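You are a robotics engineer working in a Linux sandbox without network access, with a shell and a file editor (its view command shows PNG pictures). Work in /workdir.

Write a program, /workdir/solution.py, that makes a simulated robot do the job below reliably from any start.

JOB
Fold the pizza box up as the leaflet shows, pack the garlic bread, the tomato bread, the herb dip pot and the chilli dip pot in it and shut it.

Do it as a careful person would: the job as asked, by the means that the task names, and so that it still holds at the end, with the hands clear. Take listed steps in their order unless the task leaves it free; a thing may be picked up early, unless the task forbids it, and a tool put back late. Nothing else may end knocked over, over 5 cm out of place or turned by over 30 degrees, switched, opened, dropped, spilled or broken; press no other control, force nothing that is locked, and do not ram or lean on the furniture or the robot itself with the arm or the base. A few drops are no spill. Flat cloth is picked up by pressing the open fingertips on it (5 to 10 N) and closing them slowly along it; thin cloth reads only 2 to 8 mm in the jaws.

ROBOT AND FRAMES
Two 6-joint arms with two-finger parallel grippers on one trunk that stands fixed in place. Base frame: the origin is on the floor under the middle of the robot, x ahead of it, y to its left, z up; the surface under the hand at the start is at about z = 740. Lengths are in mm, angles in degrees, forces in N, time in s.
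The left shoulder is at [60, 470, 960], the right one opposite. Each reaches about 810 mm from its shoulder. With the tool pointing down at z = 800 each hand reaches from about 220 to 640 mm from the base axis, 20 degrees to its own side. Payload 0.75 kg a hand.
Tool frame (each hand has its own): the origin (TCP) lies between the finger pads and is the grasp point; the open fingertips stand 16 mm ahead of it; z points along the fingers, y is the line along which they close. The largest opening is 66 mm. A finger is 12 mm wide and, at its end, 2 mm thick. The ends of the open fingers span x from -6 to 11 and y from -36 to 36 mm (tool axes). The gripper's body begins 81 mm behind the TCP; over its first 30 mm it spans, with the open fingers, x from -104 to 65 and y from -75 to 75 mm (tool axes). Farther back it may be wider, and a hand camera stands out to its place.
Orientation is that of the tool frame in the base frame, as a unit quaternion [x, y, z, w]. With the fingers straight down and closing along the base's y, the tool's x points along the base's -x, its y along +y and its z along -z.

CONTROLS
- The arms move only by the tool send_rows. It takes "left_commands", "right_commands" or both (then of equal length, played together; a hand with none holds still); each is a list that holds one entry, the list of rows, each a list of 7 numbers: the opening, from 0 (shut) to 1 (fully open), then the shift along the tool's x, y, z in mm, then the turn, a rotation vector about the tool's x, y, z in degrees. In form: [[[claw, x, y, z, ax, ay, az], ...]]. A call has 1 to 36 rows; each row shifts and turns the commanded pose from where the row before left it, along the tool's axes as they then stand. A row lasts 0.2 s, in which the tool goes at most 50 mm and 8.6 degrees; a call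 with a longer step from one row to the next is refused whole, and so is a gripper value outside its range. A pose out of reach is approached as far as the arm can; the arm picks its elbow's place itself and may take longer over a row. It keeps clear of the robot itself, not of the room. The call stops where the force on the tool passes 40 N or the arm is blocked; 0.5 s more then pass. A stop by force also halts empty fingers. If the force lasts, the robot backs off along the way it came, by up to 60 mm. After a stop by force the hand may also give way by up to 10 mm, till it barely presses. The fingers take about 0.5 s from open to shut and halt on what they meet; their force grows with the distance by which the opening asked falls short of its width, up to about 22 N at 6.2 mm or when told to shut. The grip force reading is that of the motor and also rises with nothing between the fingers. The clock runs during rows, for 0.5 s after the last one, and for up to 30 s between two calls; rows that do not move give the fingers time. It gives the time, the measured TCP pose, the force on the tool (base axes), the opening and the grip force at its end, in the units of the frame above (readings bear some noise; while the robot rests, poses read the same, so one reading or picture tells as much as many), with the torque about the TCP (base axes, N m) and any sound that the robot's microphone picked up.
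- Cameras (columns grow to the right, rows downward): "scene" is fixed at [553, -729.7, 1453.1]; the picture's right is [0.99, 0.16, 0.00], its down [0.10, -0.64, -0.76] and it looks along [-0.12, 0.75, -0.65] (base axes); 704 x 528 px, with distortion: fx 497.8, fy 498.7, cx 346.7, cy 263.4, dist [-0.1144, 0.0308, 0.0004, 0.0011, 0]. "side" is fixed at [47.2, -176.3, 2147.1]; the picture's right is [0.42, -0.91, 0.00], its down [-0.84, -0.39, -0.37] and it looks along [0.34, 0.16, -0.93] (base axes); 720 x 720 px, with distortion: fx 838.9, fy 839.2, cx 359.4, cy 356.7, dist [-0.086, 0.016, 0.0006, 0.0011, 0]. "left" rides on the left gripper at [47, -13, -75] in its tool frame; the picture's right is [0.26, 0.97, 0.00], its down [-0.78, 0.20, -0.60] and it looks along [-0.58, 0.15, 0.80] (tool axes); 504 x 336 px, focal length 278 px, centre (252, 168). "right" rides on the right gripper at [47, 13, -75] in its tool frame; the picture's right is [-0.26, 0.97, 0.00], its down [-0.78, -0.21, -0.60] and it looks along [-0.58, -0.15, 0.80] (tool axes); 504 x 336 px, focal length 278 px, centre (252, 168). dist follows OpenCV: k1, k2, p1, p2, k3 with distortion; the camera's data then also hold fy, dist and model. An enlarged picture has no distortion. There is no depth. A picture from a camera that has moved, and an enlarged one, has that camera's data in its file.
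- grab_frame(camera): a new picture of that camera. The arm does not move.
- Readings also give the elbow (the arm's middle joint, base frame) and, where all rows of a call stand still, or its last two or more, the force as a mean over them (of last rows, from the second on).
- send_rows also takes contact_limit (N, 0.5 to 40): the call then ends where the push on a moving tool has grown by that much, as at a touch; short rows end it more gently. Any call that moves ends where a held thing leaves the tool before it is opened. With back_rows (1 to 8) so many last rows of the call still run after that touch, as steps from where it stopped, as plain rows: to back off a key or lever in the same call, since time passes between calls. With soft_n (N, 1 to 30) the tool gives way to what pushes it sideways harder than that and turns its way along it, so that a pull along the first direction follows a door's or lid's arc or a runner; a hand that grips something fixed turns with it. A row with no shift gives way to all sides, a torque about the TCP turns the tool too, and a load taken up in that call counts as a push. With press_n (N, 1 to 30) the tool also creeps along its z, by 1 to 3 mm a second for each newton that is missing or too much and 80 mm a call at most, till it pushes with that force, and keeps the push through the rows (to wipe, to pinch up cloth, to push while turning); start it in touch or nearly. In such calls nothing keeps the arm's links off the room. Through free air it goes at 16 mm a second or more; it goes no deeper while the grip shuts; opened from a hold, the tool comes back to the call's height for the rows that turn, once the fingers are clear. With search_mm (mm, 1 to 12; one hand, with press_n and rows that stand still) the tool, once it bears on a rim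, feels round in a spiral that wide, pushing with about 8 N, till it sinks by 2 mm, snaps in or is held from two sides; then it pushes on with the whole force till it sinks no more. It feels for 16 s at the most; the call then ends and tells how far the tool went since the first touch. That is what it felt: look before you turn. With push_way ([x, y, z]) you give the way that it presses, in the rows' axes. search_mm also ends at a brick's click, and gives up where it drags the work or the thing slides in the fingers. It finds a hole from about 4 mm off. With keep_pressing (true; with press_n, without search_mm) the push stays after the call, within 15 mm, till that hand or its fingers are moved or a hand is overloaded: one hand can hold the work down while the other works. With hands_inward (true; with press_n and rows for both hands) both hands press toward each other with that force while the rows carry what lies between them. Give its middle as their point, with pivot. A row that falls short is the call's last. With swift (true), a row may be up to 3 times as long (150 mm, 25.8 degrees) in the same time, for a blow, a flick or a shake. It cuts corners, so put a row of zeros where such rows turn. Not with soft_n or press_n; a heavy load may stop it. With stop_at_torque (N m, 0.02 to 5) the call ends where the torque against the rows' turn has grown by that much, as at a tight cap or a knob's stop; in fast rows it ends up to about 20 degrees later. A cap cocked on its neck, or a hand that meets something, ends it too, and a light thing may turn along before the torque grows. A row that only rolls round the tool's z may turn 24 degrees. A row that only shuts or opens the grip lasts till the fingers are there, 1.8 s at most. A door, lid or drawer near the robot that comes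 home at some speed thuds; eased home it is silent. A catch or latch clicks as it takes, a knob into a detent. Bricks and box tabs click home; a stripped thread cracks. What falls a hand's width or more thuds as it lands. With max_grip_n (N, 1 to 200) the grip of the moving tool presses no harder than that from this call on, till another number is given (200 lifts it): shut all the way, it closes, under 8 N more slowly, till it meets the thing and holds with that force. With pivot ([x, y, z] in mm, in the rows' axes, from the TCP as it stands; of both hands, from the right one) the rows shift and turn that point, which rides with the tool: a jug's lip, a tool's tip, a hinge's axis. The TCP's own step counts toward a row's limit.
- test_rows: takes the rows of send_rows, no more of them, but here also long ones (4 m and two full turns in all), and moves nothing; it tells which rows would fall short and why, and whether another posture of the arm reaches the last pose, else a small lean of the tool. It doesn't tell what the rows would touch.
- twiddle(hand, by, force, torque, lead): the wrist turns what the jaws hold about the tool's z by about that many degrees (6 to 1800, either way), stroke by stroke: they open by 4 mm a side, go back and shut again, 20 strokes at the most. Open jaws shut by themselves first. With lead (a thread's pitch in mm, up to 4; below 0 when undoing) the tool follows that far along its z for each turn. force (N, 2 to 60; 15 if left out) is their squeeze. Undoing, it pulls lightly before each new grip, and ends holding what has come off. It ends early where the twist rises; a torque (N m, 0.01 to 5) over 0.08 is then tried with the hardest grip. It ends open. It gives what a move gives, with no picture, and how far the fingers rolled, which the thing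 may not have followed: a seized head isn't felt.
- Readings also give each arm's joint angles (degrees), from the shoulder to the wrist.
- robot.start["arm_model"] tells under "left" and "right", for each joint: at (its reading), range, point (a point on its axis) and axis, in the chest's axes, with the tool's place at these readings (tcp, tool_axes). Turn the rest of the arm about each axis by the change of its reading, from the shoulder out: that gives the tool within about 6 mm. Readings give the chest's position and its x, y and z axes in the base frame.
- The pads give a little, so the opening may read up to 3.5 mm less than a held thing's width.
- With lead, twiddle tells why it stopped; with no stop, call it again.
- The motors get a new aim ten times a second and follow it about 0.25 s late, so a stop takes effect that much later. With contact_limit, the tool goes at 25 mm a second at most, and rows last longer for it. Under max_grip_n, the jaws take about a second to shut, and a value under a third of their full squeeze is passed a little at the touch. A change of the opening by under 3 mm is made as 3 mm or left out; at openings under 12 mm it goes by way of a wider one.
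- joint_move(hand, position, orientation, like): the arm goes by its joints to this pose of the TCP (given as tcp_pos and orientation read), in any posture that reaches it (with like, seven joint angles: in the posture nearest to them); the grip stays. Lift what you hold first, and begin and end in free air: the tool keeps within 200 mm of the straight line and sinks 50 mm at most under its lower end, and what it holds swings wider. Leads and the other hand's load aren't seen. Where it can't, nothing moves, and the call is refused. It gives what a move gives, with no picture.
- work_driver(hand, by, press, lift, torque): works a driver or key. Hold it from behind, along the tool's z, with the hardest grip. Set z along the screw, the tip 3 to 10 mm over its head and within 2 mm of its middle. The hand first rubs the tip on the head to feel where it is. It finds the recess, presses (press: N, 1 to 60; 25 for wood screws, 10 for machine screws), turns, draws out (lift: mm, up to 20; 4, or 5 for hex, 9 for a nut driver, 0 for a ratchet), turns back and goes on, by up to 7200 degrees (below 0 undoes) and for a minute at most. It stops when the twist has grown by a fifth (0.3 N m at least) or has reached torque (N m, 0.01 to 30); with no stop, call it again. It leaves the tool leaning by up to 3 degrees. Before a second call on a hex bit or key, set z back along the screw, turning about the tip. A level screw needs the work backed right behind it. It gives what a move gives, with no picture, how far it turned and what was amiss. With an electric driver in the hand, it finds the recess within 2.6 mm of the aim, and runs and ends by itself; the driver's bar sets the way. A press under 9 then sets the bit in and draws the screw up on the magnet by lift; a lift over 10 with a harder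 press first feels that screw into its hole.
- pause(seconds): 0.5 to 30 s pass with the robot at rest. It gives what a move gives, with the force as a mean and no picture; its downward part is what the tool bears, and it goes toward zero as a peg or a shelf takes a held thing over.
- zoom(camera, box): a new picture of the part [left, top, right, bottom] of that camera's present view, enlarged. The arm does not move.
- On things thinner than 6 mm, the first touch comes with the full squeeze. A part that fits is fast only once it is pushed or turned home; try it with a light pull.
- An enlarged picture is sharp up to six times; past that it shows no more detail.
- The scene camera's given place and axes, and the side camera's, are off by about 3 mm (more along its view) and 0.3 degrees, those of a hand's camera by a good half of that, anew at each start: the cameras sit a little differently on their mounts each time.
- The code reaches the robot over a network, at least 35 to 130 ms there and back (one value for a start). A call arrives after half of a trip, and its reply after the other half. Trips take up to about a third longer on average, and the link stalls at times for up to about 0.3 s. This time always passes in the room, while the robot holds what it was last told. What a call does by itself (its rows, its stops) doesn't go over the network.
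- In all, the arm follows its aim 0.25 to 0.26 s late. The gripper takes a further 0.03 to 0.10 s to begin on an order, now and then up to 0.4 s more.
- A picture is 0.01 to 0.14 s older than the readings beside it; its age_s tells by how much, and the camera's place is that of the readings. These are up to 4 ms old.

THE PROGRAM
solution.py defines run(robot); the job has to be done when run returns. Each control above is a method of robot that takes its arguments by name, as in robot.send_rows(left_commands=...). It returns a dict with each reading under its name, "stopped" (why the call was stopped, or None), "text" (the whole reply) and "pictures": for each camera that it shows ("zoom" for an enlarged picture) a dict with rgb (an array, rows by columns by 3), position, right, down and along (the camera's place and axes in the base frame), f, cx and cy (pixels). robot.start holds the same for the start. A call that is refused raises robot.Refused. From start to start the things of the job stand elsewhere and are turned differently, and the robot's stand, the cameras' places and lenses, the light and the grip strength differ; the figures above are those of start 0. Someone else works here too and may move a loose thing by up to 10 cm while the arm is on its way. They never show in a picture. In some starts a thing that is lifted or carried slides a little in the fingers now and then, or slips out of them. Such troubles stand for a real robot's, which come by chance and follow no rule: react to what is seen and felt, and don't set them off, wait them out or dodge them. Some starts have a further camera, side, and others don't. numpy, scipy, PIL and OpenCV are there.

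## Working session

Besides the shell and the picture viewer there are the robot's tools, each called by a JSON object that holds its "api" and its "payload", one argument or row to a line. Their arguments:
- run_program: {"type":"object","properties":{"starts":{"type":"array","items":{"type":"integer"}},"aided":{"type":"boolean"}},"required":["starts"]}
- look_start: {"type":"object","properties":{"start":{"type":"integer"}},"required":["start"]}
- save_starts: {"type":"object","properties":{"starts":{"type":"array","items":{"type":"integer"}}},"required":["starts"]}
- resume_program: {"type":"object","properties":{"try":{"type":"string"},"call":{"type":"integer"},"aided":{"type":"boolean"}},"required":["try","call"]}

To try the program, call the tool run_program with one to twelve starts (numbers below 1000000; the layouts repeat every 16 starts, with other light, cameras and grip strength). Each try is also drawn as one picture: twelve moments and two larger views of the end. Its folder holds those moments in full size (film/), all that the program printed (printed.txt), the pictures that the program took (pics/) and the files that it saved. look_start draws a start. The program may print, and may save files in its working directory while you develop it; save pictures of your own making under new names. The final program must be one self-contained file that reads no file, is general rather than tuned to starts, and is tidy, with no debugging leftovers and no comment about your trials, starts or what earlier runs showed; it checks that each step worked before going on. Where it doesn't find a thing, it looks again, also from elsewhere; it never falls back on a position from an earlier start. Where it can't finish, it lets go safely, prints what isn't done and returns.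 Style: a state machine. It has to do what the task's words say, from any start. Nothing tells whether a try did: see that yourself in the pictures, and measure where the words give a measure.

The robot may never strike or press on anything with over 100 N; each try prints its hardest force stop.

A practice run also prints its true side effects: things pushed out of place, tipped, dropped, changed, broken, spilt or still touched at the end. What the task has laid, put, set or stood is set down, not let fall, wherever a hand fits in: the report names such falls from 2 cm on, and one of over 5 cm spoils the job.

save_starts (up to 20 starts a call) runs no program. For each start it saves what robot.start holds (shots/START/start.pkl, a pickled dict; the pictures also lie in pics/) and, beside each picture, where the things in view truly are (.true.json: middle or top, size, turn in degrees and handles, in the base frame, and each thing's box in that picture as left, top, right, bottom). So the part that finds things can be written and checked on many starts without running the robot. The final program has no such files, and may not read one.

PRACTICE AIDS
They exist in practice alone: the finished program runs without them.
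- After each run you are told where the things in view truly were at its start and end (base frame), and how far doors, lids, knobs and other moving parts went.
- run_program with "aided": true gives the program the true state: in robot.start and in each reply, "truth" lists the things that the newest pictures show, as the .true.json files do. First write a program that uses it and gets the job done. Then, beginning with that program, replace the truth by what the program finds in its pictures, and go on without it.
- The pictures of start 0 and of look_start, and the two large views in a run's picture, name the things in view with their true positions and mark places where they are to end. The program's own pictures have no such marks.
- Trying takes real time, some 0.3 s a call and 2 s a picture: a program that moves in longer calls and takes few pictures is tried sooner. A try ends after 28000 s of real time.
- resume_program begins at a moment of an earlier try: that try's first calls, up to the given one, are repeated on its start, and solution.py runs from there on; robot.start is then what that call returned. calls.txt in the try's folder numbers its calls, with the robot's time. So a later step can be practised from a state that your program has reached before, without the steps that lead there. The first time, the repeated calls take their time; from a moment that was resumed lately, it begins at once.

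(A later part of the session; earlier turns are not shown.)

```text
truly, at the start (base frame, mm): pizza box middle [447.0, 134.0, 741.0], turned -176.0 degrees; garlic bread middle [465.0, 433.0, 750.0], turned -69.0 degrees; pizza box inside top [448.0, 132.0, 743.0], turned -176.0 degrees; tomato bread middle [642.0, 459.0, 750.0], turned -116.0 degrees; herb dip pot middle [453.0, -312.0, 751.0], turned -82.0 degrees; chilli dip pot middle [661.0, -163.0, 751.0], turned -134.0 degrees; pizza box right lid wing middle [357.0, -112.0, 741.0], turned to 0.0 degrees (shut 90.0, open 0.0); pizza box right back ear middle [340.0, 6.0, 741.0], turned to 0.0 degrees (shut 90.0, open 0.0); pizza box lid middle [463.0, -102.0, 741.0], turned to 0.0 degrees (shut 90.0, open 0.0); pizza box back wall middle [455.0, 13.0, 741.0], turned to -0.0 degrees (shut 90.0, open 0.0); pizza box right front ear middle [324.0, 248.0, 741.0], turned to -0.0 degrees (shut 90.0, open 0.0); pizza box right side middle [332.0, 126.0, 741.0], turned to 0.0 degrees (shut 90.0, open 0.0); pizza box lid flap middle [470.0, -213.0, 741.0], turned to 0.0 degrees (shut 90.0, open 0.0); pizza box front wall middle [440.0, 254.0, 741.0], turned to -0.0 degrees (shut 90.0, open 0.0); pizza box wall top middle [438.0, 281.0, 741.0], turned to -0.0 degrees (shut 90.0, open 0.0); pizza box inner wall middle [436.0, 308.0, 741.0], turned to 0.0 degrees (shut 90.0, open 0.0)
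truly, at the end (base frame, mm): pizza box middle [423.0, 149.0, 741.0], turned -178.0 degrees; garlic bread middle [452.0, 174.0, 753.0], turned -179.0 degrees; pizza box inside top [423.0, 148.0, 743.0], turned -178.0 degrees; tomato bread middle [383.0, 175.0, 753.0], turned -178.0 degrees; herb dip pot middle [461.0, 98.0, 754.0], turned -140.0 degrees; chilli dip pot middle [390.0, 97.0, 754.0], turned -72.0 degrees; pump barrel middle [355.0, -382.0, 794.0], turned -90.0 degrees; pump barrel middle [355.0, -492.0, 794.0], turned -90.0 degrees; pump plunger middle [355.0, -438.0, 811.0], turned -90.0 degrees; pump plunger middle [355.0, -548.0, 811.0], turned -90.0 degrees; pizza box wall top middle [420.0, 243.0, 790.0], turned to 89.4 degrees (shut 90.0, open 0.0); pizza box right front ear middle [357.0, 241.0, 766.0], turned to 89.6 degrees (shut 90.0, open 0.0); sauce jar middle [520.0, -545.0, 780.0], turned -93.0 degrees; pizza box front wall middle [420.0, 246.0, 766.0], turned to 89.4 degrees (shut 90.0, open 0.0); pump lid middle [511.0, -416.0, 768.0], turned -86.0 degrees; pizza box inner wall middle [420.0, 239.0, 766.0], turned to 89.8 degrees (shut 90.0, open 0.0)
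truly, parts that move: pizza box right lid wing turns from 90 (shut) to 0 (open) degrees: 0 at the start, 0 to 163.6 on the way, 93.2 at the end; pizza box right back ear turns from 90 (shut) to 0 (open) degrees: 0 at the start, -45.8 to 150 on the way, 89.4 at the end; pizza box lid turns from 90 (shut) to 0 (open) degrees: 0 at the start, -12.8 to 93.2 on the way, 92.7 at the end; pizza box back wall turns from 90 (shut) to 0 (open) degrees: -0 at the start, -0.6 to 90.6 on the way, 87.4 at the end; pizza box right front ear turns from 90 (shut) to 0 (open) degrees: -0 at the start, -46.9 to 151.8 on the way, 89.6 at the end; pizza box right side turns from 90 (shut) to 0 (open) degrees: 0 at the start, 0 to 151.3 on the way, 89.5 at the end; pizza box lid flap turns from 90 (shut) to 0 (open) degrees: 0 at the start, -25.1 to 125.6 on the way, 86.9 at the end; pizza box front wall turns from 90 (shut) to 0 (open) degrees: -0 at the start, -0.2 to 90.5 on the way, 89.4 at the end
The box is folded, packed and shut.

start 288: the program ran to its end; ended at 1683 s after 755 calls; force stops 0; side effects: none; picture: runs/156_start288/film.png
truly, at the start (base frame, mm): pizza box middle [421.0, 93.0, 741.0], turned 170.0 degrees; garlic bread middle [545.0, 350.0, 750.0], turned -57.0 degrees; pizza box inside top [421.0, 91.0, 743.0], turned 170.0 degrees; tomato bread middle [670.0, 433.0, 750.0], turned -63.0 degrees; herb dip pot middle [491.0, -306.0, 751.0], turned -114.0 degrees; chilli dip pot middle [623.0, -308.0, 751.0], turned -76.0 degrees; pizza box inner wall middle [450.0, 265.0, 741.0], turned to 0.0 degrees (shut 90.0, open 0.0); pizza box wall top middle [446.0, 239.0, 741.0], turned to -0.0 degrees (shut 90.0, open 0.0); pizza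 box front wall middle [441.0, 212.0, 741.0], turned to -0.0 degrees (shut 90.0, open 0.0); pizza box right front ear middle [328.0, 233.0, 741.0], turned to -0.0 degrees (shut 90.0, open 0.0); pizza box left front ear middle [555.0, 194.0, 741.0], turned to -0.0 degrees (shut 90.0, open 0.0); pizza box right lid wing middle [277.0, -126.0, 741.0], turned to 0.0 degrees (shut 90.0, open 0.0); pizza box right back ear middle [287.0, -7.0, 741.0], turned to 0.0 degrees (shut 90.0, open 0.0); pizza box right side middle [307.0, 112.0, 741.0], turned to 0.0 degrees (shut 90.0, open 0.0); pizza box left side middle [535.0, 73.0, 741.0], turned to 0.0 degrees (shut 90.0, open 0.0); pizza box lid middle [382.0, -140.0, 741.0], turned to 0.0 degrees (shut 90.0, open 0.0)
truly, at the end (base frame, mm): pizza box middle [376.0, 215.0, 741.0], turned -180.0 degrees; garlic bread middle [409.0, 243.0, 753.0], turned -179.0 degrees; pizza box inside top [376.0, 213.0, 743.0], turned -180.0 degrees; tomato bread middle [340.0, 238.0, 753.0], turned 1.0 degrees; herb dip pot middle [411.0, 165.0, 754.0], turned 127.0 degrees; chilli dip pot middle [339.0, 162.0, 754.0], turned -16.0 degrees; pump barrel middle [405.0, -492.0, 794.0], turned -90.0 degrees; pump barrel middle [405.0, -382.0, 794.0], turned -90.0 degrees; pump plunger middle [405.0, -438.0, 811.0], turned -90.0 degrees; pump plunger middle [405.0, -548.0, 811.0], turned -90.0 degrees; pizza box wall top middle [376.0, 309.0, 790.0], turned to 89.7 degrees (shut 90.0, open 0.0); pizza box right front ear middle [313.0, 308.0, 766.0], turned to 89.6 degrees (shut 90.0, open 0.0); pizza box front wall middle [376.0, 312.0, 766.0], turned to 89.4 degrees (shut 90.0, open 0.0); pizza box lid flap middle [376.0, 300.0, 770.0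], turned to 87.1 degrees (shut 90.0, open 0.0); pizza box inner wall middle [376.0, 305.0, 766.0], turned to 89.5 degrees (shut 90.0, open 0.0); pizza box left front ear middle [438.0, 309.0, 766.0], turned to 89.6 degrees (shut 90.0, open 0.0)
truly, parts that move: pizza box inner wall turns from 90 (shut) to 0 (open) degrees: 0 at the start, -0.1 to 106.8 on the way, 89.5 at the end; pizza box wall top turns from 90 (shut) to 0 (open) degrees: -0 at the start, -0.1 to 96.8 on the way, 89.7 at the end; pizza box front wall turns from 90 (shut) to 0 (open) degrees: -0 at the start, -0.2 to 90.5 on the way, 89.4 at the end; pizza box right front ear turns from 90 (shut) to 0 (open) degrees: -0 at the start, -39.6 to 153.2 on the way, 89.6 at the end; pizza box left front ear turns from 90 (shut) to 0 (open) degrees: -0 at the start, -25.8 to 151.3 on the way, 89.6 at the end; pizza box right lid wing turns from 90 (shut) to 0 (open) degrees: 0 at the start, 0 to 171.8 on the way, 94 at the end; pizza box right back ear turns from 90 (shut) to 0 (open) degrees: 0 at the start, -39.5 to 152 on the way, 89.4 at the end; pizza box right side turns from 90 (shut) to 0 (open) degrees: 0 at the start, 0 to 149.5 on the way, 89.3 at the end
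The box is folded, packed and shut.

start 289: the program ran to its end; ended at 1598 s after 750 calls; force stops 0; side effects: none; picture: runs/156_start289/film.png
truly, at the start (base frame, mm): pizza box middle [366.0, 99.0, 741.0], turned 173.0 degrees; garlic bread middle [299.0, 477.0, 750.0], turned -86.0 degrees; pizza box inside top [366.0, 98.0, 743.0], turned 173.0 degrees; tomato bread middle [551.0, 505.0, 750.0], turned -66.0 degrees; herb dip pot middle [448.0, -315.0, 751.0], turned -81.0 degrees; chilli dip pot middle [648.0, -183.0, 751.0], turned -80.0 degrees; pizza box lid middle [337.0, -135.0, 741.0], turned to 0.0 degrees (shut 90.0, open 0.0); pizza box back wall middle [351.0, -20.0, 741.0], turned to -0.0 degrees (shut 90.0, open 0.0); pizza box right lid wing middle [232.0, -125.0, 741.0], turned to 0.0 degrees (shut 90.0, open 0.0); pizza box left lid wing middle [442.0, -151.0, 741.0], turned to 0.0 degrees (shut 90.0, open 0.0); pizza box inner wall middle [387.0, 273.0, 741.0], turned to 0.0 degrees (shut 90.0, open 0.0); pizza box right back ear middle [237.0, -6.0, 741.0], turned to 0.0 degrees (shut 90.0, open 0.0); pizza box left back ear middle [466.0, -34.0, 741.0], turned to 0.0 degrees (shut 90.0, open 0.0); pizza box wall top middle [384.0, 247.0, 741.0], turned to -0.0 degrees (shut 90.0, open 0.0); pizza box left front ear middle [495.0, 207.0, 741.0], turned to -0.0 degrees (shut 90.0, open 0.0); pizza box front wall middle [380.0, 219.0, 741.0], turned to -0.0 degrees (shut 90.0, open 0.0)
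truly, at the end (base frame, mm): pizza box middle [364.0, 218.0, 741.0], turned -180.0 degrees; garlic bread middle [394.0, 250.0, 753.0], turned 3.0 degrees; pizza box inside top [364.0, 216.0, 743.0], turned -180.0 degrees; tomato bread middle [326.0, 245.0, 753.0], turned 0.0 degrees; herb dip pot middle [398.0, 174.0, 754.0], turned -168.0 degrees; chilli dip pot middle [329.0, 161.0, 754.0], turned -18.0 degrees; pump barrel middle [355.0, -382.0, 794.0], turned -90.0 degrees; pump plunger middle [355.0, -438.0, 811.0], turned -90.0 degrees; pump barrel middle [355.0, -492.0, 794.0], turned -90.0 degrees; pump plunger middle [355.0, -548.0, 811.0], turned -90.0 degrees; pizza box wall top middle [364.0, 311.0, 790.0], turned to 89.7 degrees (shut 90.0, open 0.0); pizza box right front ear middle [301.0, 311.0, 766.0], turned to 89.6 degrees (shut 90.0, open 0.0); pizza box front wall middle [364.0, 315.0, 766.0], turned to 89.4 degrees (shut 90.0, open 0.0); pizza box inner wall middle [364.0, 308.0, 766.0], turned to 89.8 degrees (shut 90.0, open 0.0); pizza box lid flap middle [364.0, 303.0, 767.0], turned to 85.9 degrees (shut 90.0, open 0.0); pizza box left front ear middle [426.0, 312.0, 766.0], turned to 89.6 degrees (shut 90.0, open 0.0)
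truly, parts that move: pizza box lid turns from 90 (shut) to 0 (open) degrees: 0 at the start, -11.3 to 93.8 on the way, 93.5 at the end; pizza box back wall turns from 90 (shut) to 0 (open) degrees: -0 at the start, -1.1 to 90.6 on the way, 87.5 at the end; pizza box right lid wing turns from 90 (shut) to 0 (open) degrees: 0 at the start, 0 to 169.4 on the way, 95 at the end; pizza box left lid wing turns from 90 (shut) to 0 (open) degrees: 0 at the start, 0 to 172 on the way, 93.4 at the end; pizza box inner wall turns from 90 (shut) to 0 (open) degrees: 0 at the start, -2.5 to 106.6 on the way, 89.8 at the end; pizza box right back ear turns from 90 (shut) to 0 (open) degrees: 0 at the start, -34.3 to 152.2 on the way, 89.4 at the end; pizza box left back ear turns from 90 (shut) to 0 (open) degrees: 0 at the start, -25.4 to 153.1 on the way, 89.4 at the end; pizza box wall top turns from 90 (shut) to 0 (open) degrees: -0 at the start, -0.1 to 97.3 on the way, 89.7 at the end
The box is folded, packed and shut.

start 290: the program ran to its end; ended at 1616 s after 749 calls; force stops 2, the hardest at 46 N; side effects: none; picture: runs/156_start290/film.png
truly, at the start (base frame, mm): pizza box middle [411.0, 154.0, 741.0], turned 159.0 degrees; garlic bread middle [466.0, 466.0, 750.0], turned -105.0 degrees; pizza box inside top [410.0, 153.0, 743.0], turned 159.0 degrees; tomato bread middle [671.0, 419.0, 750.0], turned -102.0 degrees; herb dip pot middle [401.0, -296.0, 751.0], turned -76.0 degrees; chilli dip pot middle [588.0, -284.0, 751.0], turned -108.0 degrees; pizza box lid middle [328.0, -67.0, 741.0], turned to 0.0 degrees (shut 90.0, open 0.0); pizza box left lid wing middle [426.0, -107.0, 741.0], turned to 0.0 degrees (shut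 90.0, open 0.0); pizza box lid flap middle [289.0, -171.0, 741.0], turned to 0.0 degrees (shut 90.0, open 0.0); pizza box right lid wing middle [228.0, -33.0, 741.0], turned to 0.0 degrees (shut 90.0, open 0.0); pizza box back wall middle [369.0, 41.0, 741.0], turned to -0.0 degrees (shut 90.0, open 0.0); pizza box right front ear middle [346.0, 309.0, 741.0], turned to -0.0 degrees (shut 90.0, open 0.0); pizza box wall top middle [463.0, 293.0, 741.0], turned to 0.0 degrees (shut 90.0, open 0.0); pizza box front wall middle [453.0, 267.0, 741.0], turned to -0.0 degrees (shut 90.0, open 0.0); pizza box inner wall middle [472.0, 318.0, 741.0], turned to 0.0 degrees (shut 90.0, open 0.0); pizza box left back ear middle [477.0, 1.0, 741.0], turned to 0.0 degrees (shut 90.0, open 0.0)
truly, at the end (base frame, mm): pizza box middle [421.0, 147.0, 741.0], turned -178.0 degrees; garlic bread middle [457.0, 177.0, 753.0], turned -176.0 degrees; pizza box inside top [421.0, 145.0, 743.0], turned -178.0 degrees; tomato bread middle [383.0, 176.0, 753.0], turned 3.0 degrees; chilli dip pot middle [385.0, 92.0, 754.0], turned -106.0 degrees; pump barrel middle [355.0, -492.0, 794.0], turned -90.0 degrees; pump plunger middle [355.0, -438.0, 811.0], turned -90.0 degrees; pump barrel middle [355.0, -382.0, 794.0], turned -90.0 degrees; pump plunger middle [355.0, -548.0, 811.0], turned -90.0 degrees; pizza box wall top middle [417.0, 240.0, 790.0], turned to 90.1 degrees (shut 90.0, open 0.0); pizza box right front ear middle [355.0, 238.0, 766.0], turned to 89.6 degrees (shut 90.0, open 0.0); pizza box front wall middle [417.0, 244.0, 766.0], turned to 89.4 degrees (shut 90.0, open 0.0); pizza box lid flap middle [418.0, 232.0, 770.0], turned to 87.0 degrees (shut 90.0, open 0.0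); pizza box inner wall middle [418.0, 236.0, 766.0], turned to 89.0 degrees (shut 90.0, open 0.0); sauce jar middle [520.0, -545.0, 780.0], turned -93.0 degrees; pump lid middle [511.0, -416.0, 768.0], turned -86.0 degrees
truly, parts that move: pizza box lid turns from 90 (shut) to 0 (open) degrees: 0 at the start, -12.5 to 93.2 on the way, 92.6 at the end; pizza box left lid wing turns from 90 (shut) to 0 (open) degrees: 0 at the start, 0 to 172 on the way, 94.3 at the end; pizza box lid flap turns from 90 (shut) to 0 (open) degrees: 0 at the start, -25.4 to 126.2 on the way, 87 at the end; pizza box right lid wing turns from 90 (shut) to 0 (open) degrees: 0 at the start, 0 to 172 on the way, 94.2 at the end; pizza box back wall turns from 90 (shut) to 0 (open) degrees: -0 at the start, -0.7 to 90.6 on the way, 87.4 at the end; pizza box right front ear turns from 90 (shut) to 0 (open) degrees: -0 at the start, -35.7 to 152.5 on the way, 89.6 at the end; pizza box wall top turns from 90 (shut) to 0 (open) degrees: 0 at the start, -0.1 to 97.3 on the way, 90.1 at the end; pizza box front wall turns from 90 (shut) to 0 (open) degrees: -0 at the start, -0.2 to 90.5 on the way, 89.4 at the end
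While locking the inner wall: stopped in row 2 (right hand): the force on the tool passed its limit at 40 N (the readings are from after the stop); the commanded pose is now the measured one
The box is folded, packed and shut.

start 291: the program ran to its end; ended at 2116 s after 949 calls; force stops 2, the hardest at 40 N; side effects: none; picture: runs/156_start291/film.png
truly, at the start (base frame, mm): pizza box middle [485.0, 182.0, 741.0], turned -176.0 degrees; garlic bread middle [350.0, 481.0, 750.0], turned -114.0 degrees; pizza box inside top [486.0, 181.0, 743.0], turned -176.0 degrees; tomato bread middle [637.0, 473.0, 750.0], turned -93.0 degrees; herb dip pot middle [395.0, -296.0, 751.0], turned -83.0 degrees; chilli dip pot middle [642.0, -185.0, 751.0], turned -112.0 degrees; pizza box right lid wing middle [396.0, -64.0, 741.0], turned to 0.0 degrees (shut 90.0, open 0.0); pizza box front wall middle [477.0, 303.0, 741.0], turned to -0.0 degrees (shut 90.0, open 0.0); pizza box wall top middle [475.0, 330.0, 741.0], turned to -0.0 degrees (shut 90.0, open 0.0); pizza box right front ear middle [362.0, 296.0, 741.0], turned to -0.0 degrees (shut 90.0, open 0.0); pizza box inner wall middle [473.0, 357.0, 741.0], turned to 0.0 degrees (shut 90.0, open 0.0); pizza box right back ear middle [378.0, 54.0, 741.0], turned to 0.0 degrees (shut 90.0, open 0.0); pizza box right side middle [370.0, 174.0, 741.0], turned to 0.0 degrees (shut 90.0, open 0.0); pizza box lid middle [502.0, -54.0, 741.0], turned to 0.0 degrees (shut 90.0, open 0.0); pizza box left front ear middle [592.0, 312.0, 741.0], turned to -0.0 degrees (shut 90.0, open 0.0); pizza box back wall middle [494.0, 62.0, 741.0], turned to -0.0 degrees (shut 90.0, open 0.0)
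truly, at the end (base frame, mm): pizza box middle [378.0, 221.0, 741.0], turned -178.0 degrees; garlic bread middle [412.0, 252.0, 753.0], turned -175.0 degrees; pizza box inside top [378.0, 219.0, 743.0], turned -178.0 degrees; tomato bread middle [342.0, 253.0, 753.0], turned 2.0 degrees; herb dip pot middle [419.0, 175.0, 754.0], turned 41.0 degrees; chilli dip pot middle [349.0, 171.0, 754.0], turned -48.0 degrees; pump barrel middle [405.0, -382.0, 794.0], turned -90.0 degrees; pump plunger middle [405.0, -438.0, 811.0], turned -90.0 degrees; pump barrel middle [405.0, -492.0, 794.0], turned -90.0 degrees; pump plunger middle [405.0, -548.0, 811.0], turned -90.0 degrees; pizza box wall top middle [375.0, 314.0, 789.0], turned to 91.0 degrees (shut 90.0, open 0.0); pizza box right front ear middle [312.0, 312.0, 766.0], turned to 89.6 degrees (shut 90.0, open 0.0); pizza box front wall middle [374.0, 317.0, 766.0], turned to 89.4 degrees (shut 90.0, open 0.0); pizza box lid flap middle [375.0, 306.0, 769.0], turned to 86.9 degrees (shut 90.0, open 0.0); pizza box inner wall middle [375.0, 310.0, 766.0], turned to 88.2 degrees (shut 90.0, open 0.0); pizza box left front ear middle [437.0, 316.0, 766.0], turned to 89.6 degrees (shut 90.0, open 0.0)
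truly, parts that move: pizza box right lid wing turns from 90 (shut) to 0 (open) degrees: 0 at the start, 0 to 172 on the way, 95.7 at the end; pizza box front wall turns from 90 (shut) to 0 (open) degrees: -0 at the start, -0.1 to 90.5 on the way, 89.4 at the end; pizza box wall top turns from 90 (shut) to 0 (open) degrees: -0 at the start, -0.1 to 97.4 on the way, 91 at the end; pizza box right front ear turns from 90 (shut) to 0 (open) degrees: -0 at the start, -38.8 to 151.1 on the way, 89.6 at the end; pizza box inner wall turns from 90 (shut) to 0 (open) degrees: 0 at the start, -3 to 105.2 on the way, 88.2 at the end; pizza box right back ear turns from 90 (shut) to 0 (open) degrees: 0 at the start, -38.7 to 151.6 on the way, 89.4 at the end; pizza box right side turns from 90 (shut) to 0 (open) degrees: 0 at the start, 0 to 149.3 on the way, 89.6 at the end; pizza box lid turns from 90 (shut) to 0 (open) degrees: 0 at the start, -13.9 to 93.6 on the way, 92.8 at the end
While raising the front wall: stopped in row 1 (right hand): the force on the tool passed its limit at 40 N (the readings are from after the stop); the commanded pose is now the measured one
While raising back wall and lid: stopped in row 6 (left hand): the force on the tool passed its limit at 40 N (the readings are from after the stop); the commanded pose is now the measured one
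The box is folded, packed and shut.

start 292: the program ran to its end; ended at 1639 s after 771 calls; force stops 0; side effects: none; picture: runs/156_start292/film.png
truly, at the start (base frame, mm): pizza box middle [422.0, 91.0, 741.0], turned 175.0 degrees; garlic bread middle [334.0, 348.0, 750.0], turned -77.0 degrees; pizza box inside top [422.0, 89.0, 743.0], turned 175.0 degrees; tomato bread middle [469.0, 378.0, 750.0], turned -99.0 degrees; herb dip pot middle [525.0, -312.0, 751.0], turned -84.0 degrees; chilli dip pot middle [648.0, -255.0, 751.0], turned -120.0 degrees; pizza box right lid wing middle [296.0, -139.0, 741.0], turned to 0.0 degrees (shut 90.0, open 0.0); pizza box right front ear middle [317.0, 223.0, 741.0], turned to -0.0 degrees (shut 90.0, open 0.0); pizza box lid middle [402.0, -145.0, 741.0], turned to 0.0 degrees (shut 90.0, open 0.0); pizza box front wall middle [432.0, 211.0, 741.0], turned to -0.0 degrees (shut 90.0, open 0.0); pizza box right back ear middle [297.0, -19.0, 741.0], turned to 0.0 degrees (shut 90.0, open 0.0); pizza box wall top middle [435.0, 238.0, 741.0], turned to -0.0 degrees (shut 90.0, open 0.0); pizza box inner wall middle [437.0, 265.0, 741.0], turned to 0.0 degrees (shut 90.0, open 0.0); pizza box back wall middle [412.0, -30.0, 741.0], turned to -0.0 degrees (shut 90.0, open 0.0); pizza box right side middle [307.0, 101.0, 741.0], turned to 0.0 degrees (shut 90.0, open 0.0); pizza box lid flap middle [392.0, -255.0, 741.0], turned to 0.0 degrees (shut 90.0, open 0.0)
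truly, at the end (base frame, mm): pizza box middle [381.0, 204.0, 741.0], turned -178.0 degrees; garlic bread middle [413.0, 240.0, 753.0], turned 2.0 degrees; pizza box inside top [381.0, 202.0, 743.0], turned -178.0 degrees; tomato bread middle [341.0, 226.0, 753.0], turned -177.0 degrees; herb dip pot middle [415.0, 154.0, 754.0], turned -169.0 degrees; chilli dip pot middle [348.0, 155.0, 754.0], turned -58.0 degrees; pump barrel middle [405.0, -492.0, 794.0], turned -90.0 degrees; pump plunger middle [405.0, -438.0, 811.0], turned -90.0 degrees; pump barrel middle [405.0, -382.0, 794.0], turned -90.0 degrees; pump plunger middle [405.0, -548.0, 811.0], turned -90.0 degrees; pizza box wall top middle [377.0, 297.0, 790.0], turned to 89.1 degrees (shut 90.0, open 0.0); pizza box right front ear middle [315.0, 295.0, 766.0], turned to 89.6 degrees (shut 90.0, open 0.0); pizza box front wall middle [377.0, 301.0, 766.0], turned to 89.4 degrees (shut 90.0, open 0.0); pizza box lid flap middle [378.0, 289.0, 769.0], turned to 86.9 degrees (shut 90.0, open 0.0); pizza box inner wall middle [378.0, 293.0, 766.0], turned to 90.1 degrees (shut 90.0, open 0.0); pizza box left front ear middle [440.0, 300.0, 766.0], turned to 89.6 degrees (shut 90.0, open 0.0)
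truly, parts that move: pizza box right lid wing turns from 90 (shut) to 0 (open) degrees: 0 at the start, 0 to 172 on the way, 88.5 at the end; pizza box right front ear turns from 90 (shut) to 0 (open) degrees: -0 at the start, -31 to 152.7 on the way, 89.6 at the end; pizza box lid turns from 90 (shut) to 0 (open) degrees: 0 at the start, -9.6 to 93.2 on the way, 92.7 at the end; pizza box front wall turns from 90 (shut) to 0 (open) degrees: -0 at the start, -0.2 to 90.6 on the way, 89.4 at the end; pizza box right back ear turns from 90 (shut) to 0 (open) degrees: 0 at the start, -30.9 to 149.8 on the way, 89.4 at the end; pizza box wall top turns from 90 (shut) to 0 (open) degrees: -0 at the start, -0.1 to 97.1 on the way, 89.1 at the end; pizza box inner wall turns from 90 (shut) to 0 (open) degrees: 0 at the start, -3.7 to 106.4 on the way, 90.1 at the end; pizza box back wall turns from 90 (shut) to 0 (open) degrees: -0 at the start, -1 to 90.6 on the way, 87.4 at the end
The box is folded, packed and shut.

start 293: the program ran to its end; ended at 1567 s after 719 calls; force stops 0; side effects: none; picture: runs/156_start293/film.png
truly, at the start (base frame, mm): pizza box middle [481.0, 116.0, 741.0], turned -179.0 degrees; garlic bread middle [457.0, 434.0, 750.0], turned -86.0 degrees; pizza box inside top [481.0, 114.0, 743.0], turned -179.0 degrees; tomato bread middle [592.0, 399.0, 750.0], turned -94.0 degrees; herb dip pot middle [540.0, -309.0, 751.0], turned -72.0 degrees; chilli dip pot middle [693.0, -250.0, 751.0], turned -72.0 degrees; pizza box right back ear middle [368.0, -7.0, 741.0], turned to 0.0 degrees (shut 90.0, open 0.0); pizza box right lid wing middle [380.0, -126.0, 741.0], turned to 0.0 degrees (shut 90.0, open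 0.0); pizza box right front ear middle [363.0, 236.0, 741.0], turned to -0.0 degrees (shut 90.0, open 0.0); pizza box right side middle [365.0, 114.0, 741.0], turned to 0.0 degrees (shut 90.0, open 0.0); pizza box back wall middle [483.0, -5.0, 741.0], turned to -0.0 degrees (shut 90.0, open 0.0); pizza box lid middle [486.0, -120.0, 741.0], turned to 0.0 degrees (shut 90.0, open 0.0); pizza box front wall middle [479.0, 237.0, 741.0], turned to -0.0 degrees (shut 90.0, open 0.0); pizza box wall top middle [478.0, 264.0, 741.0], turned to -0.0 degrees (shut 90.0, open 0.0); pizza box inner wall middle [478.0, 291.0, 741.0], turned to 0.0 degrees (shut 90.0, open 0.0); pizza box lid flap middle [488.0, -231.0, 741.0], turned to 0.0 degrees (shut 90.0, open 0.0)
truly, at the end (base frame, mm): pizza box middle [420.0, 219.0, 741.0], turned -178.0 degrees; garlic bread middle [452.0, 251.0, 753.0], turned 1.0 degrees; pizza box inside top [420.0, 217.0, 743.0], turned -178.0 degrees; tomato bread middle [382.0, 245.0, 753.0], turned -179.0 degrees; herb dip pot middle [454.0, 178.0, 754.0], turned -130.0 degrees; chilli dip pot middle [388.0, 164.0, 754.0], turned -13.0 degrees; pump barrel middle [455.0, -382.0, 794.0], turned -90.0 degrees; pump barrel middle [455.0, -492.0, 794.0], turned -90.0 degrees; pump plunger middle [455.0, -438.0, 811.0], turned -90.0 degrees; pump plunger middle [455.0, -548.0, 811.0], turned -90.0 degrees; pizza box wall top middle [417.0, 312.0, 790.0], turned to 89.0 degrees (shut 90.0, open 0.0); pizza box right front ear middle [355.0, 311.0, 766.0], turned to 89.6 degrees (shut 90.0, open 0.0); pizza box front wall middle [417.0, 316.0, 766.0], turned to 89.4 degrees (shut 90.0, open 0.0); pizza box lid flap middle [418.0, 304.0, 769.0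], turned to 86.7 degrees (shut 90.0, open 0.0); pizza box inner wall middle [417.0, 309.0, 766.0], turned to 90.1 degrees (shut 90.0, open 0.0); pizza box left front ear middle [480.0, 314.0, 766.0], turned to 89.6 degrees (shut 90.0, open 0.0)
truly, parts that move: pizza box right back ear turns from 90 (shut) to 0 (open) degrees: 0 at the start, -20.9 to 155 on the way, 89.4 at the end; pizza box right lid wing turns from 90 (shut) to 0 (open) degrees: 0 at the start, 0 to 172 on the way, 94.8 at the end; pizza box right front ear turns from 90 (shut) to 0 (open) degrees: -0 at the start, -37.6 to 152.8 on the way, 89.6 at the end; pizza box right side turns from 90 (shut) to 0 (open) degrees: 0 at the start, 0 to 149 on the way, 89.3 at the end; pizza box back wall turns from 90 (shut) to 0 (open) degrees: -0 at the start, -2.2 to 90.6 on the way, 87.4 at the end; pizza box lid turns from 90 (shut) to 0 (open) degrees: 0 at the start, -10.1 to 93.1 on the way, 92.9 at the end; pizza box front wall turns from 90 (shut) to 0 (open) degrees: -0 at the start, -0.2 to 90.6 on the way, 89.4 at the end; pizza box wall top turns from 90 (shut) to 0 (open) degrees: -0 at the start, -0.1 to 96.8 on the way, 89 at the end
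The box is folded, packed and shut.
```

```bash
cd /workdir && cmp solution.py backup/solution_156.py && head -5 runs/156_start285/printed.txt; sort runs/156_start285/printed.txt | uniq -c | cut -c1-150; head -80 runs/156_start285/calls.txt | awk '{printf "%s:%s:%s ", $1,int($2),substr($4,1,2)}' | fold -w 200; echo; ls runs/156_start285/pics | grep png | head -40 | tr '\n' ' '; cat dev/rethings.py | head -40
```

```text
While raising the side walls: there is no place for the box that suits the next move
While raising the side walls: there is no place for the box that suits the next move
While raising the side walls: there is no place for the box that suits the next move
While raising the side walls: there is no place for the box that suits the next move
While raising the side walls: there is no place for the box that suits the next move
      1 Not done: raising the side walls, folding the ears in, raising the front wall, locking the inner wall, raising back wall and lid, folding wing
     40 While raising the side walls: there is no place for the box that suits the next move
1:1:jo 2:1:jo 3:4:se 4:5:gr 5:8:se 6:9:gr 7:12:se 8:16:se 9:16:gr 10:20:se 11:27:se 12:27:gr 13:30:se 14:31:gr 15:33:se 16:33:gr 17:36:se 18:36:gr 19:39:se 20:39:gr 21:42:se 22:42:gr 23:45:se 24:45:gr
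 25:48:se 26:48:gr 27:52:se 28:59:se 29:59:gr 30:63:se 31:63:gr 32:65:se 33:65:gr 34:68:se 35:69:gr 36:71:se 37:71:gr 38:74:se 39:74:gr 40:77:se 41:77:gr 42:80:se 43:80:gr 44:84:se 45:90:se 46:90:gr 4
7:97:se 48:97:gr 49:101:se 50:101:gr 51:104:se 52:104:gr 53:107:se 54:110:se 55:110:gr 56:114:se 57:114:gr 58:117:se 59:117:gr 60:120:se 61:134:gr 62:139:se 63:139:gr 64:144:se 65:147:se 66:147:gr 67:
150:se 68:150:gr 69:155:se 70:155:gr 71:160:se 72:163:se 73:163:gr 74:166:se 75:167:gr 76:172:se 77:172:gr 78:177:se 79:180:se 80:180:gr 
000_left.png 000_right.png 000_scene.png 000_side.png 004_scene.png 006_left.png 010_right.png 015_left.png 017_left.png 020_left.png 022_left.png 025_left.png 027_left.png 030_left.png 032_left.png 037_right.png 039_right.png 042_right.png 044_right.png 047_right.png 049_right.png 052_right.png 054_right.png 059_left.png 062_left.png 064_left.png 067_left.png 071_right.png 073_right.png 076_right.png 078_scene.png 080_left.png 084_right.png 086_scene.png 088_left.png 092_right.png 094_scene.png 096_left.png 100_right.png 102_scene.png import sys, os, re; exec(open('/workdir/dev/vis.py').read())
exec(open('/workdir/src/d_room.py').read())
from multiprocessing import Pool
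cv2.setNumThreads(1)
def one(f):
    views, st = pickle.load(open(f, 'rb')); G = gains(os.path.dirname(f)); cam = ([0]*8+[1]*8+[2]+[0]*3+[1]*3) if len(views) == 23 else None; views = [mkview(v, G[cam[i]] if cam else None) for i, v in enumerate(views)]; box = Box(st)
    found = search_things(views, box); r = Room(); r.things = {t.name: t for t in found}
    for v in views: r.carve(v, box)
    r.build()
    old = [l for l in open(os.path.dirname(f) + '/log.txt') if l.startswith('edge')][-1]
    o = np.array(re.findall(r'(-?\d+),(-?\d+),(-?\d+) s([\d.]+)', old), float)
    n = np.array([(t.x, t.y, t.yaw, t.score) for t in found])
    return f.split('/')[-2], np.abs(n - o)[:, :2].max(), o[:, 3].min(), n[:, 3].min(), old.split()[1], r.edge, int((r.distance < 0).sum())
if __name__ == '__main__':
    files = sorted(f for p in sys.argv[1:] for f in glob.glob(f'/workdir/runs/{p}/survey.pkl'))
    with Pool(2) as p:
        for r in p.imap(one, files): print('%s shift %.1f min score %.2f -> %.2f edge %s -> %s solid %d' % r)
```

View /workdir/runs/156_start285/film.png

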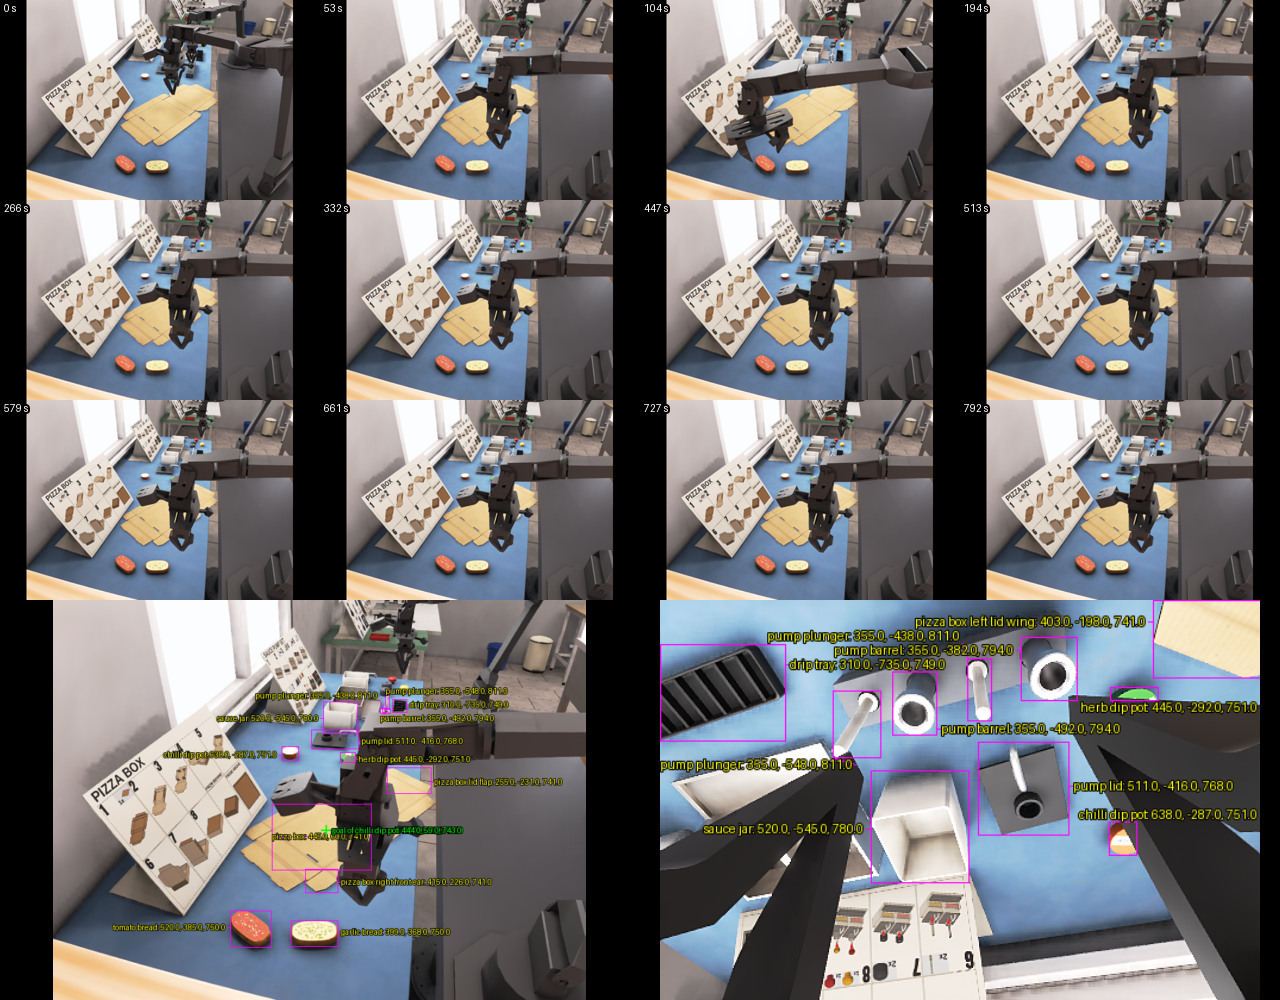

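```bash
cd /workdir && cmp solution.py backup/solution_156.py && echo same && wc -l solution.py src/*.py && ls runs | tail -20 && ls runs/156_start285 && cat runs/156_start285/printed.txt | head -30
```

```text
same
  2269 solution.py
   164 src/a_geom.py
   115 src/b_cam.py
   311 src/c_box.py
   157 src/d_room.py
   292 src/e_arm.py
   359 src/f_work.py
   441 src/g_fold.py
   466 src/m_job.py
  4574 total
154_start275
154_start276
154_start277
154_start278
154_start279
154_start280
154_start281
155_start5042
156_start282
156_start283
156_start284
156_start285
156_start286
156_start287
156_start288
156_start289
156_start290
156_start291
156_start292
156_start293
calls.txt
film
film.png
pics
printed.txt
solution.py
While raising the side walls: there is no place for the box that suits the next move
While raising the side walls: there is no place for the box that suits the next move
While raising the side walls: there is no place for the box that suits the next move
While raising the side walls: there is no place for the box that suits the next move
While raising the side walls: there is no place for the box that suits the next move
While raising the side walls: there is no place for the box that suits the next move
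While raising the side walls: there is no place for the box that suits the next move
While raising the side walls: there is no place for the box that suits the next move
While raising the side walls: there is no place for the box that suits the next move
While raising the side walls: there is no place for the box that suits the next move
While raising the side walls: there is no place for the box that suits the next move
While raising the side walls: there is no place for the box that suits the next move
While raising the side walls: there is no place for the box that suits the next move
While raising the side walls: there is no place for the box that suits the next move
While raising the side walls: there is no place for the box that suits the next move
While raising the side walls: there is no place for the box that suits the next move
While raising the side walls: there is no place for the box that suits the next move
While raising the side walls: there is no place for the box that suits the next move
While raising the side walls: there is no place for the box that suits the next move
While raising the side walls: there is no place for the box that suits the next move
While raising the side walls: there is no place for the box that suits the next move
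While raising the side walls: there is no place for the box that suits the next move
While raising the side walls: there is no place for the box that suits the next move
While raising the side walls: there is no place for the box that suits the next move
While raising the side walls: there is no place for the box that suits the next move
While raising the side walls: there is no place for the box that suits the next move
While raising the side walls: there is no place for the box that suits the next move
While raising the side walls: there is no place for the box that suits the next move
While raising the side walls: there is no place for the box that suits the next move
While raising the side walls: there is no place for the box that suits the next move
```

```bash
cd /workdir && cat src/d_room.py && cat dev/rethings.py && cat build.sh
```

```text
# ------------------------------------------------------ the things to be packed

# Length, width and height, and the place in the box.
THINGS = {"garlic bread": (vec(89, 48, 20), (35, 27)), "tomato bread": (vec(89, 48, 20), (-35, 27)),
          "herb dip pot": (vec(53, 53, 22), (35, -50)), "chilli dip pot": (vec(53, 53, 22), (-35, -50))}


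class Thing(namedtuple("Thing", "name x y yaw score")):
    """A bread or a pot where it was seen. A bread's length lies along `yaw`."""

    @property
    def is_bread(self):
        return "bread" in self.name

    @property
    def p(self):
        return vec(self.x, self.y, TABLE)

    def ring(self, z, scale=1.0):
        a = np.linspace(0, 2 * math.pi, 28, endpoint=False)
        round_ = np.column_stack([np.cos(a), np.sin(a), 0 * a])
        shape = np.sign(round_) * np.abs(round_)**(0.75 if self.is_bread else 1) * THINGS[self.name][0] / 2
        return self.p + z * Z + scale * shape @ rz(math.radians(self.yaw)).T


def strange(view, box):
    """Up to 1 where a picture shows something that is neither table nor card, -1 on those, 0 on the robot."""
    chroma = np.log((view.smooth[..., ::2] + 8) / (view.smooth[..., 1:2] + 8))
    coloured = np.maximum(view.card, (chroma < -0.12).all(-1))
    pale = np.clip((view.smooth.min(-1) - 130) / 60, 0, 1)
    result = np.maximum(coloured, 0.7 * pale) * (1 - view.table) - view.table
    on_box = cv2.dilate(view.mask(box.polygons()), np.ones((5, 5))) > 0
    if (on_box & (view.card > 0.5)).sum() > 200:
        plain = on_box & (view.card > 0.5)
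        off = chroma - np.median(chroma[plain], 0)
        deeper, other = off @ [0.8, -0.6], off @ [0.6, 0.8]
        lit = view.light > np.median(view.light[plain]) - 0.25
        odd = np.maximum(np.maximum(np.abs(other) / 0.09, -deeper / 0.18), deeper / np.where(lit, 0.16, 0.4))
        result = np.where(on_box, np.clip(3 * (odd - 1), -1, 1) * (1 - view.table) * (1 - view.hidden), result)
    return result.astype(np.float32)


def search_thing(views, box, name, around, reach, taken):
    """The best match for a thing's shape within `reach` of a place, other than the things `taken`."""
    mm, n = 3.0, int(reach / 3) + 24
    corner, shape = around[:2] - n * mm, (2 * n + 1, 2 * n + 1)
    maps = [strange(view, box) for view in views]
    tops = np.array([view.from_above(m, corner, shape, mm, TABLE + 20) for view, m in zip(views, maps)])
    evidence = (tops.sum(0) / np.maximum(np.abs(tops).sum(0), 0.7)).astype(np.float32)
    places = corner + mm * np.indices(shape).transpose(1, 2, 0)
    allowed = np.linalg.norm(places - around[:2], axis=-1) <= reach
    for other in taken:
        allowed &= np.linalg.norm(places - other.p[:2], axis=-1) > 42
    best = Thing(name, *around[:2], 0, -1)
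    for yaw in range(0, 180, 10) if best.is_bread else [0]:
        inner = np.zeros((47, 47), np.uint8)
        cv2.fillPoly(inner, [np.round(Thing(name, 0, 0, yaw, 0).ring(0)[:, 1::-1] / mm + 23).astype(np.int32)], 1)
        rim = cv2.dilate(inner, cv2.getStructuringElement(cv2.MORPH_ELLIPSE, (11, 11))) - inner
        kernel = (inner / inner.sum() - rim / rim.sum()).astype(np.float32) / 2
        score = np.where(allowed, cv2.filter2D(evidence, -1, kernel, borderType=cv2.BORDER_CONSTANT), -1)
        at = np.unravel_index(np.argmax(score), shape)
        if score[at] > best.score:
            best = Thing(name, *places[at], yaw, score[at])

    def covered(x):
        thing, total = best._replace(x=x[0], y=x[1], yaw=x[2]), 0
        body = np.r_[thing.ring(THINGS[name][0][2], 0.97), thing.ring(2, 0.97 if thing.is_bread else 0.82)]
        for view, m in zip(views, maps):
            if view.depth(body).min() > 20:
                mask = np.zeros(m.shape, np.uint8)
                cv2.fillConvexPoly(mask, cv2.convexHull(((view.project(body) - 0.5) * 16).astype(np.int32)), 1, shift=4)
                total += m[mask > 0].sum()
        return total - 0.5 * ((x - best[1:4])**2).sum()

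    return Thing(name, *climb(covered, vec(*best[1:4]), [X, Y, 2 * Z][:2 + best.is_bread], 4, 0.5), best.score)


def redness(views, thing):
    """How much more red than green the top of a thing looks."""
    values = []
    for view in views:
        q = view.project(np.concatenate([thing.ring(20, scale) for scale in (0.3, 0.55, 0.8)]))
        red, green = (sample(view.smooth[..., c], q) + 8 for c in (0, 1))
        values += np.log(red / green)[(sample(view.hidden, q, 0, 1) == 0) & (sample(view.table, q) < 0.5)].tolist()
    return np.mean(values) if values else 0.0


def search_things(views, box):
    """Finds four things on the table. The longer two are the breads, and colour tells the rest."""
    names, spots = list(THINGS), []
    for _ in names:
        spots.append(max((search_thing(views, box, name, vec(500, y), 330, spots) for name in names[::2] for y in (330, -160)),
                         key=lambda thing: thing.score))
    matches = sorted(([search_thing(views, box, name, spot.p, 20, []) for name in names[::2]] for spot in spots),
                     key=lambda match: match[1].score - match[0].score)
    found = [thing for kind in (0, 1) for thing in sorted((match[kind] for match in matches[2 * kind:2 * kind + 2]),
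                                                          key=lambda thing: redness(views, thing))]
    return [thing._replace(name=name) for name, thing in zip(names, found)]


# ------------------------------------------------------------------ the room

class Room:
    """What stands in the hands' way. A place is free once the table has been seen through it."""

    CORNER, SHAPE, CELL = vec(100, -700, TABLE), (80, 140, 42), 10.0

    def __init__(self):
        self.x, self.y, self.z = self.CORNER[:, None, None, None] + self.CELL * np.indices(self.SHAPE)
        self.free = np.zeros(self.SHAPE, bool)
        self.blue = np.zeros(self.SHAPE[:2], bool)
        self.things = {}
        self.edge = None
        self.set_solid((self.x > 590 + 0.35 * (self.z - TABLE)) | (self.y < -340) & (self.z < TABLE + 160))

    def set_solid(self, solid):
        """Only at the back of the table does anything stand as high as the hands travel."""
        solid = solid & ((self.z < TABLE + 160) | (self.x > 570))
        robot = (self.x < 195) & (self.z < 865)
        outside, inside = (distance_transform_edt(part) * self.CELL for part in (~(solid | robot), solid | robot))
        self.distance = np.where(outside > 0, outside - self.CELL / 2, self.CELL / 2 - inside)

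    def carve(self, view, box):
        through = cv2.erode(np.maximum(view.table, view.card * view.mask(box.polygons())), np.ones((3, 3)))
        self.blue |= view.from_above(view.table, self.CORNER, self.SHAPE[:2], self.CELL, TABLE) > 0.9
        for k, z in enumerate(self.z[0, 0]):
            if z < view.p[2] - 30:
                self.free[..., k] |= view.from_above(through, self.CORNER, self.SHAPE[:2], self.CELL, z) > 0.9

    def build(self):
        """What is not free and stands on the table is solid. It may lean away from the robot."""
        rows = self.blue.sum(0) > 8
        self.edge = np.percentile(self.x[self.blue.argmax(0), 0, 0][rows], 25) - self.CELL / 2
        floor = ~self.free[..., 0] & (self.x[..., 0] > self.edge + 25)
        for thing in self.things.values():
            floor &= np.hypot(self.x[..., 0] - thing.x, self.y[..., 0] - thing.y) > THINGS[thing.name][0][0] / 2 + 28
        solid = np.zeros(self.SHAPE, bool)
        solid[..., 0] = cv2.morphologyEx(floor.astype(np.uint8), cv2.MORPH_OPEN, np.ones((3, 3)))
        for k in range(1, self.SHAPE[2]):
            solid[..., k] = ~self.free[..., k] & (solid[..., k - 1] | np.roll(solid[..., k - 1], k % 2, 0))
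        self.set_solid(solid)

    def distances(self, P):
        return map_coordinates(self.distance, ((P - self.CORNER) / self.CELL).T, order=1, mode="nearest")

    def is_solid(self, p):
        return self.distances(p[None])[0] < 0

    def clearance(self, P, radii=0.0, but=None):
        """The least distance of some balls from what stands in the room, but for one of the things."""
        least = (self.distances(P) - radii).min()
        for thing in self.things.values():
            if thing.name != but and np.abs(P - thing.p).max(1).min() < 130:
                least = min(least, (cdist(P, thing.ring(12, 0.8)).min(1) - radii).min() - 8)
        return least


import sys, os, re; exec(open('/workdir/dev/vis.py').read())
exec(open('/workdir/src/d_room.py').read())
from multiprocessing import Pool
cv2.setNumThreads(1)
def one(f):
    views, st = pickle.load(open(f, 'rb')); G = gains(os.path.dirname(f)); cam = ([0]*8+[1]*8+[2]+[0]*3+[1]*3) if len(views) == 23 else None; views = [mkview(v, G[cam[i]] if cam else None) for i, v in enumerate(views)]; box = Box(st)
    found = search_things(views, box); r = Room(); r.things = {t.name: t for t in found}
    for v in views: r.carve(v, box)
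    r.build()
    old = [l for l in open(os.path.dirname(f) + '/log.txt') if l.startswith('edge')][-1]
    o = np.array(re.findall(r'(-?\d+),(-?\d+),(-?\d+) s([\d.]+)', old), float)
    n = np.array([(t.x, t.y, t.yaw, t.score) for t in found])
    return f.split('/')[-2], np.abs(n - o)[:, :2].max(), o[:, 3].min(), n[:, 3].min(), old.split()[1], r.edge, int((r.distance < 0).sum())
if __name__ == '__main__':
    files = sorted(f for p in sys.argv[1:] for f in glob.glob(f'/workdir/runs/{p}/survey.pkl'))
    with Pool(2) as p:
        for r in p.imap(one, files): print('%s shift %.1f min score %.2f -> %.2f edge %s -> %s solid %d' % r)
#!/bin/bash
# build.sh dev "DEV.update(...)" : dev build;  build.sh : final build
cd /workdir
if [ -n "$1" ]; then (cat src/*.py dev/dev.py; echo "$2") > solution.py; else cat src/*.py | grep -v 'DEBUG' > solution.py; fi
python3 -m py_compile solution.py
```

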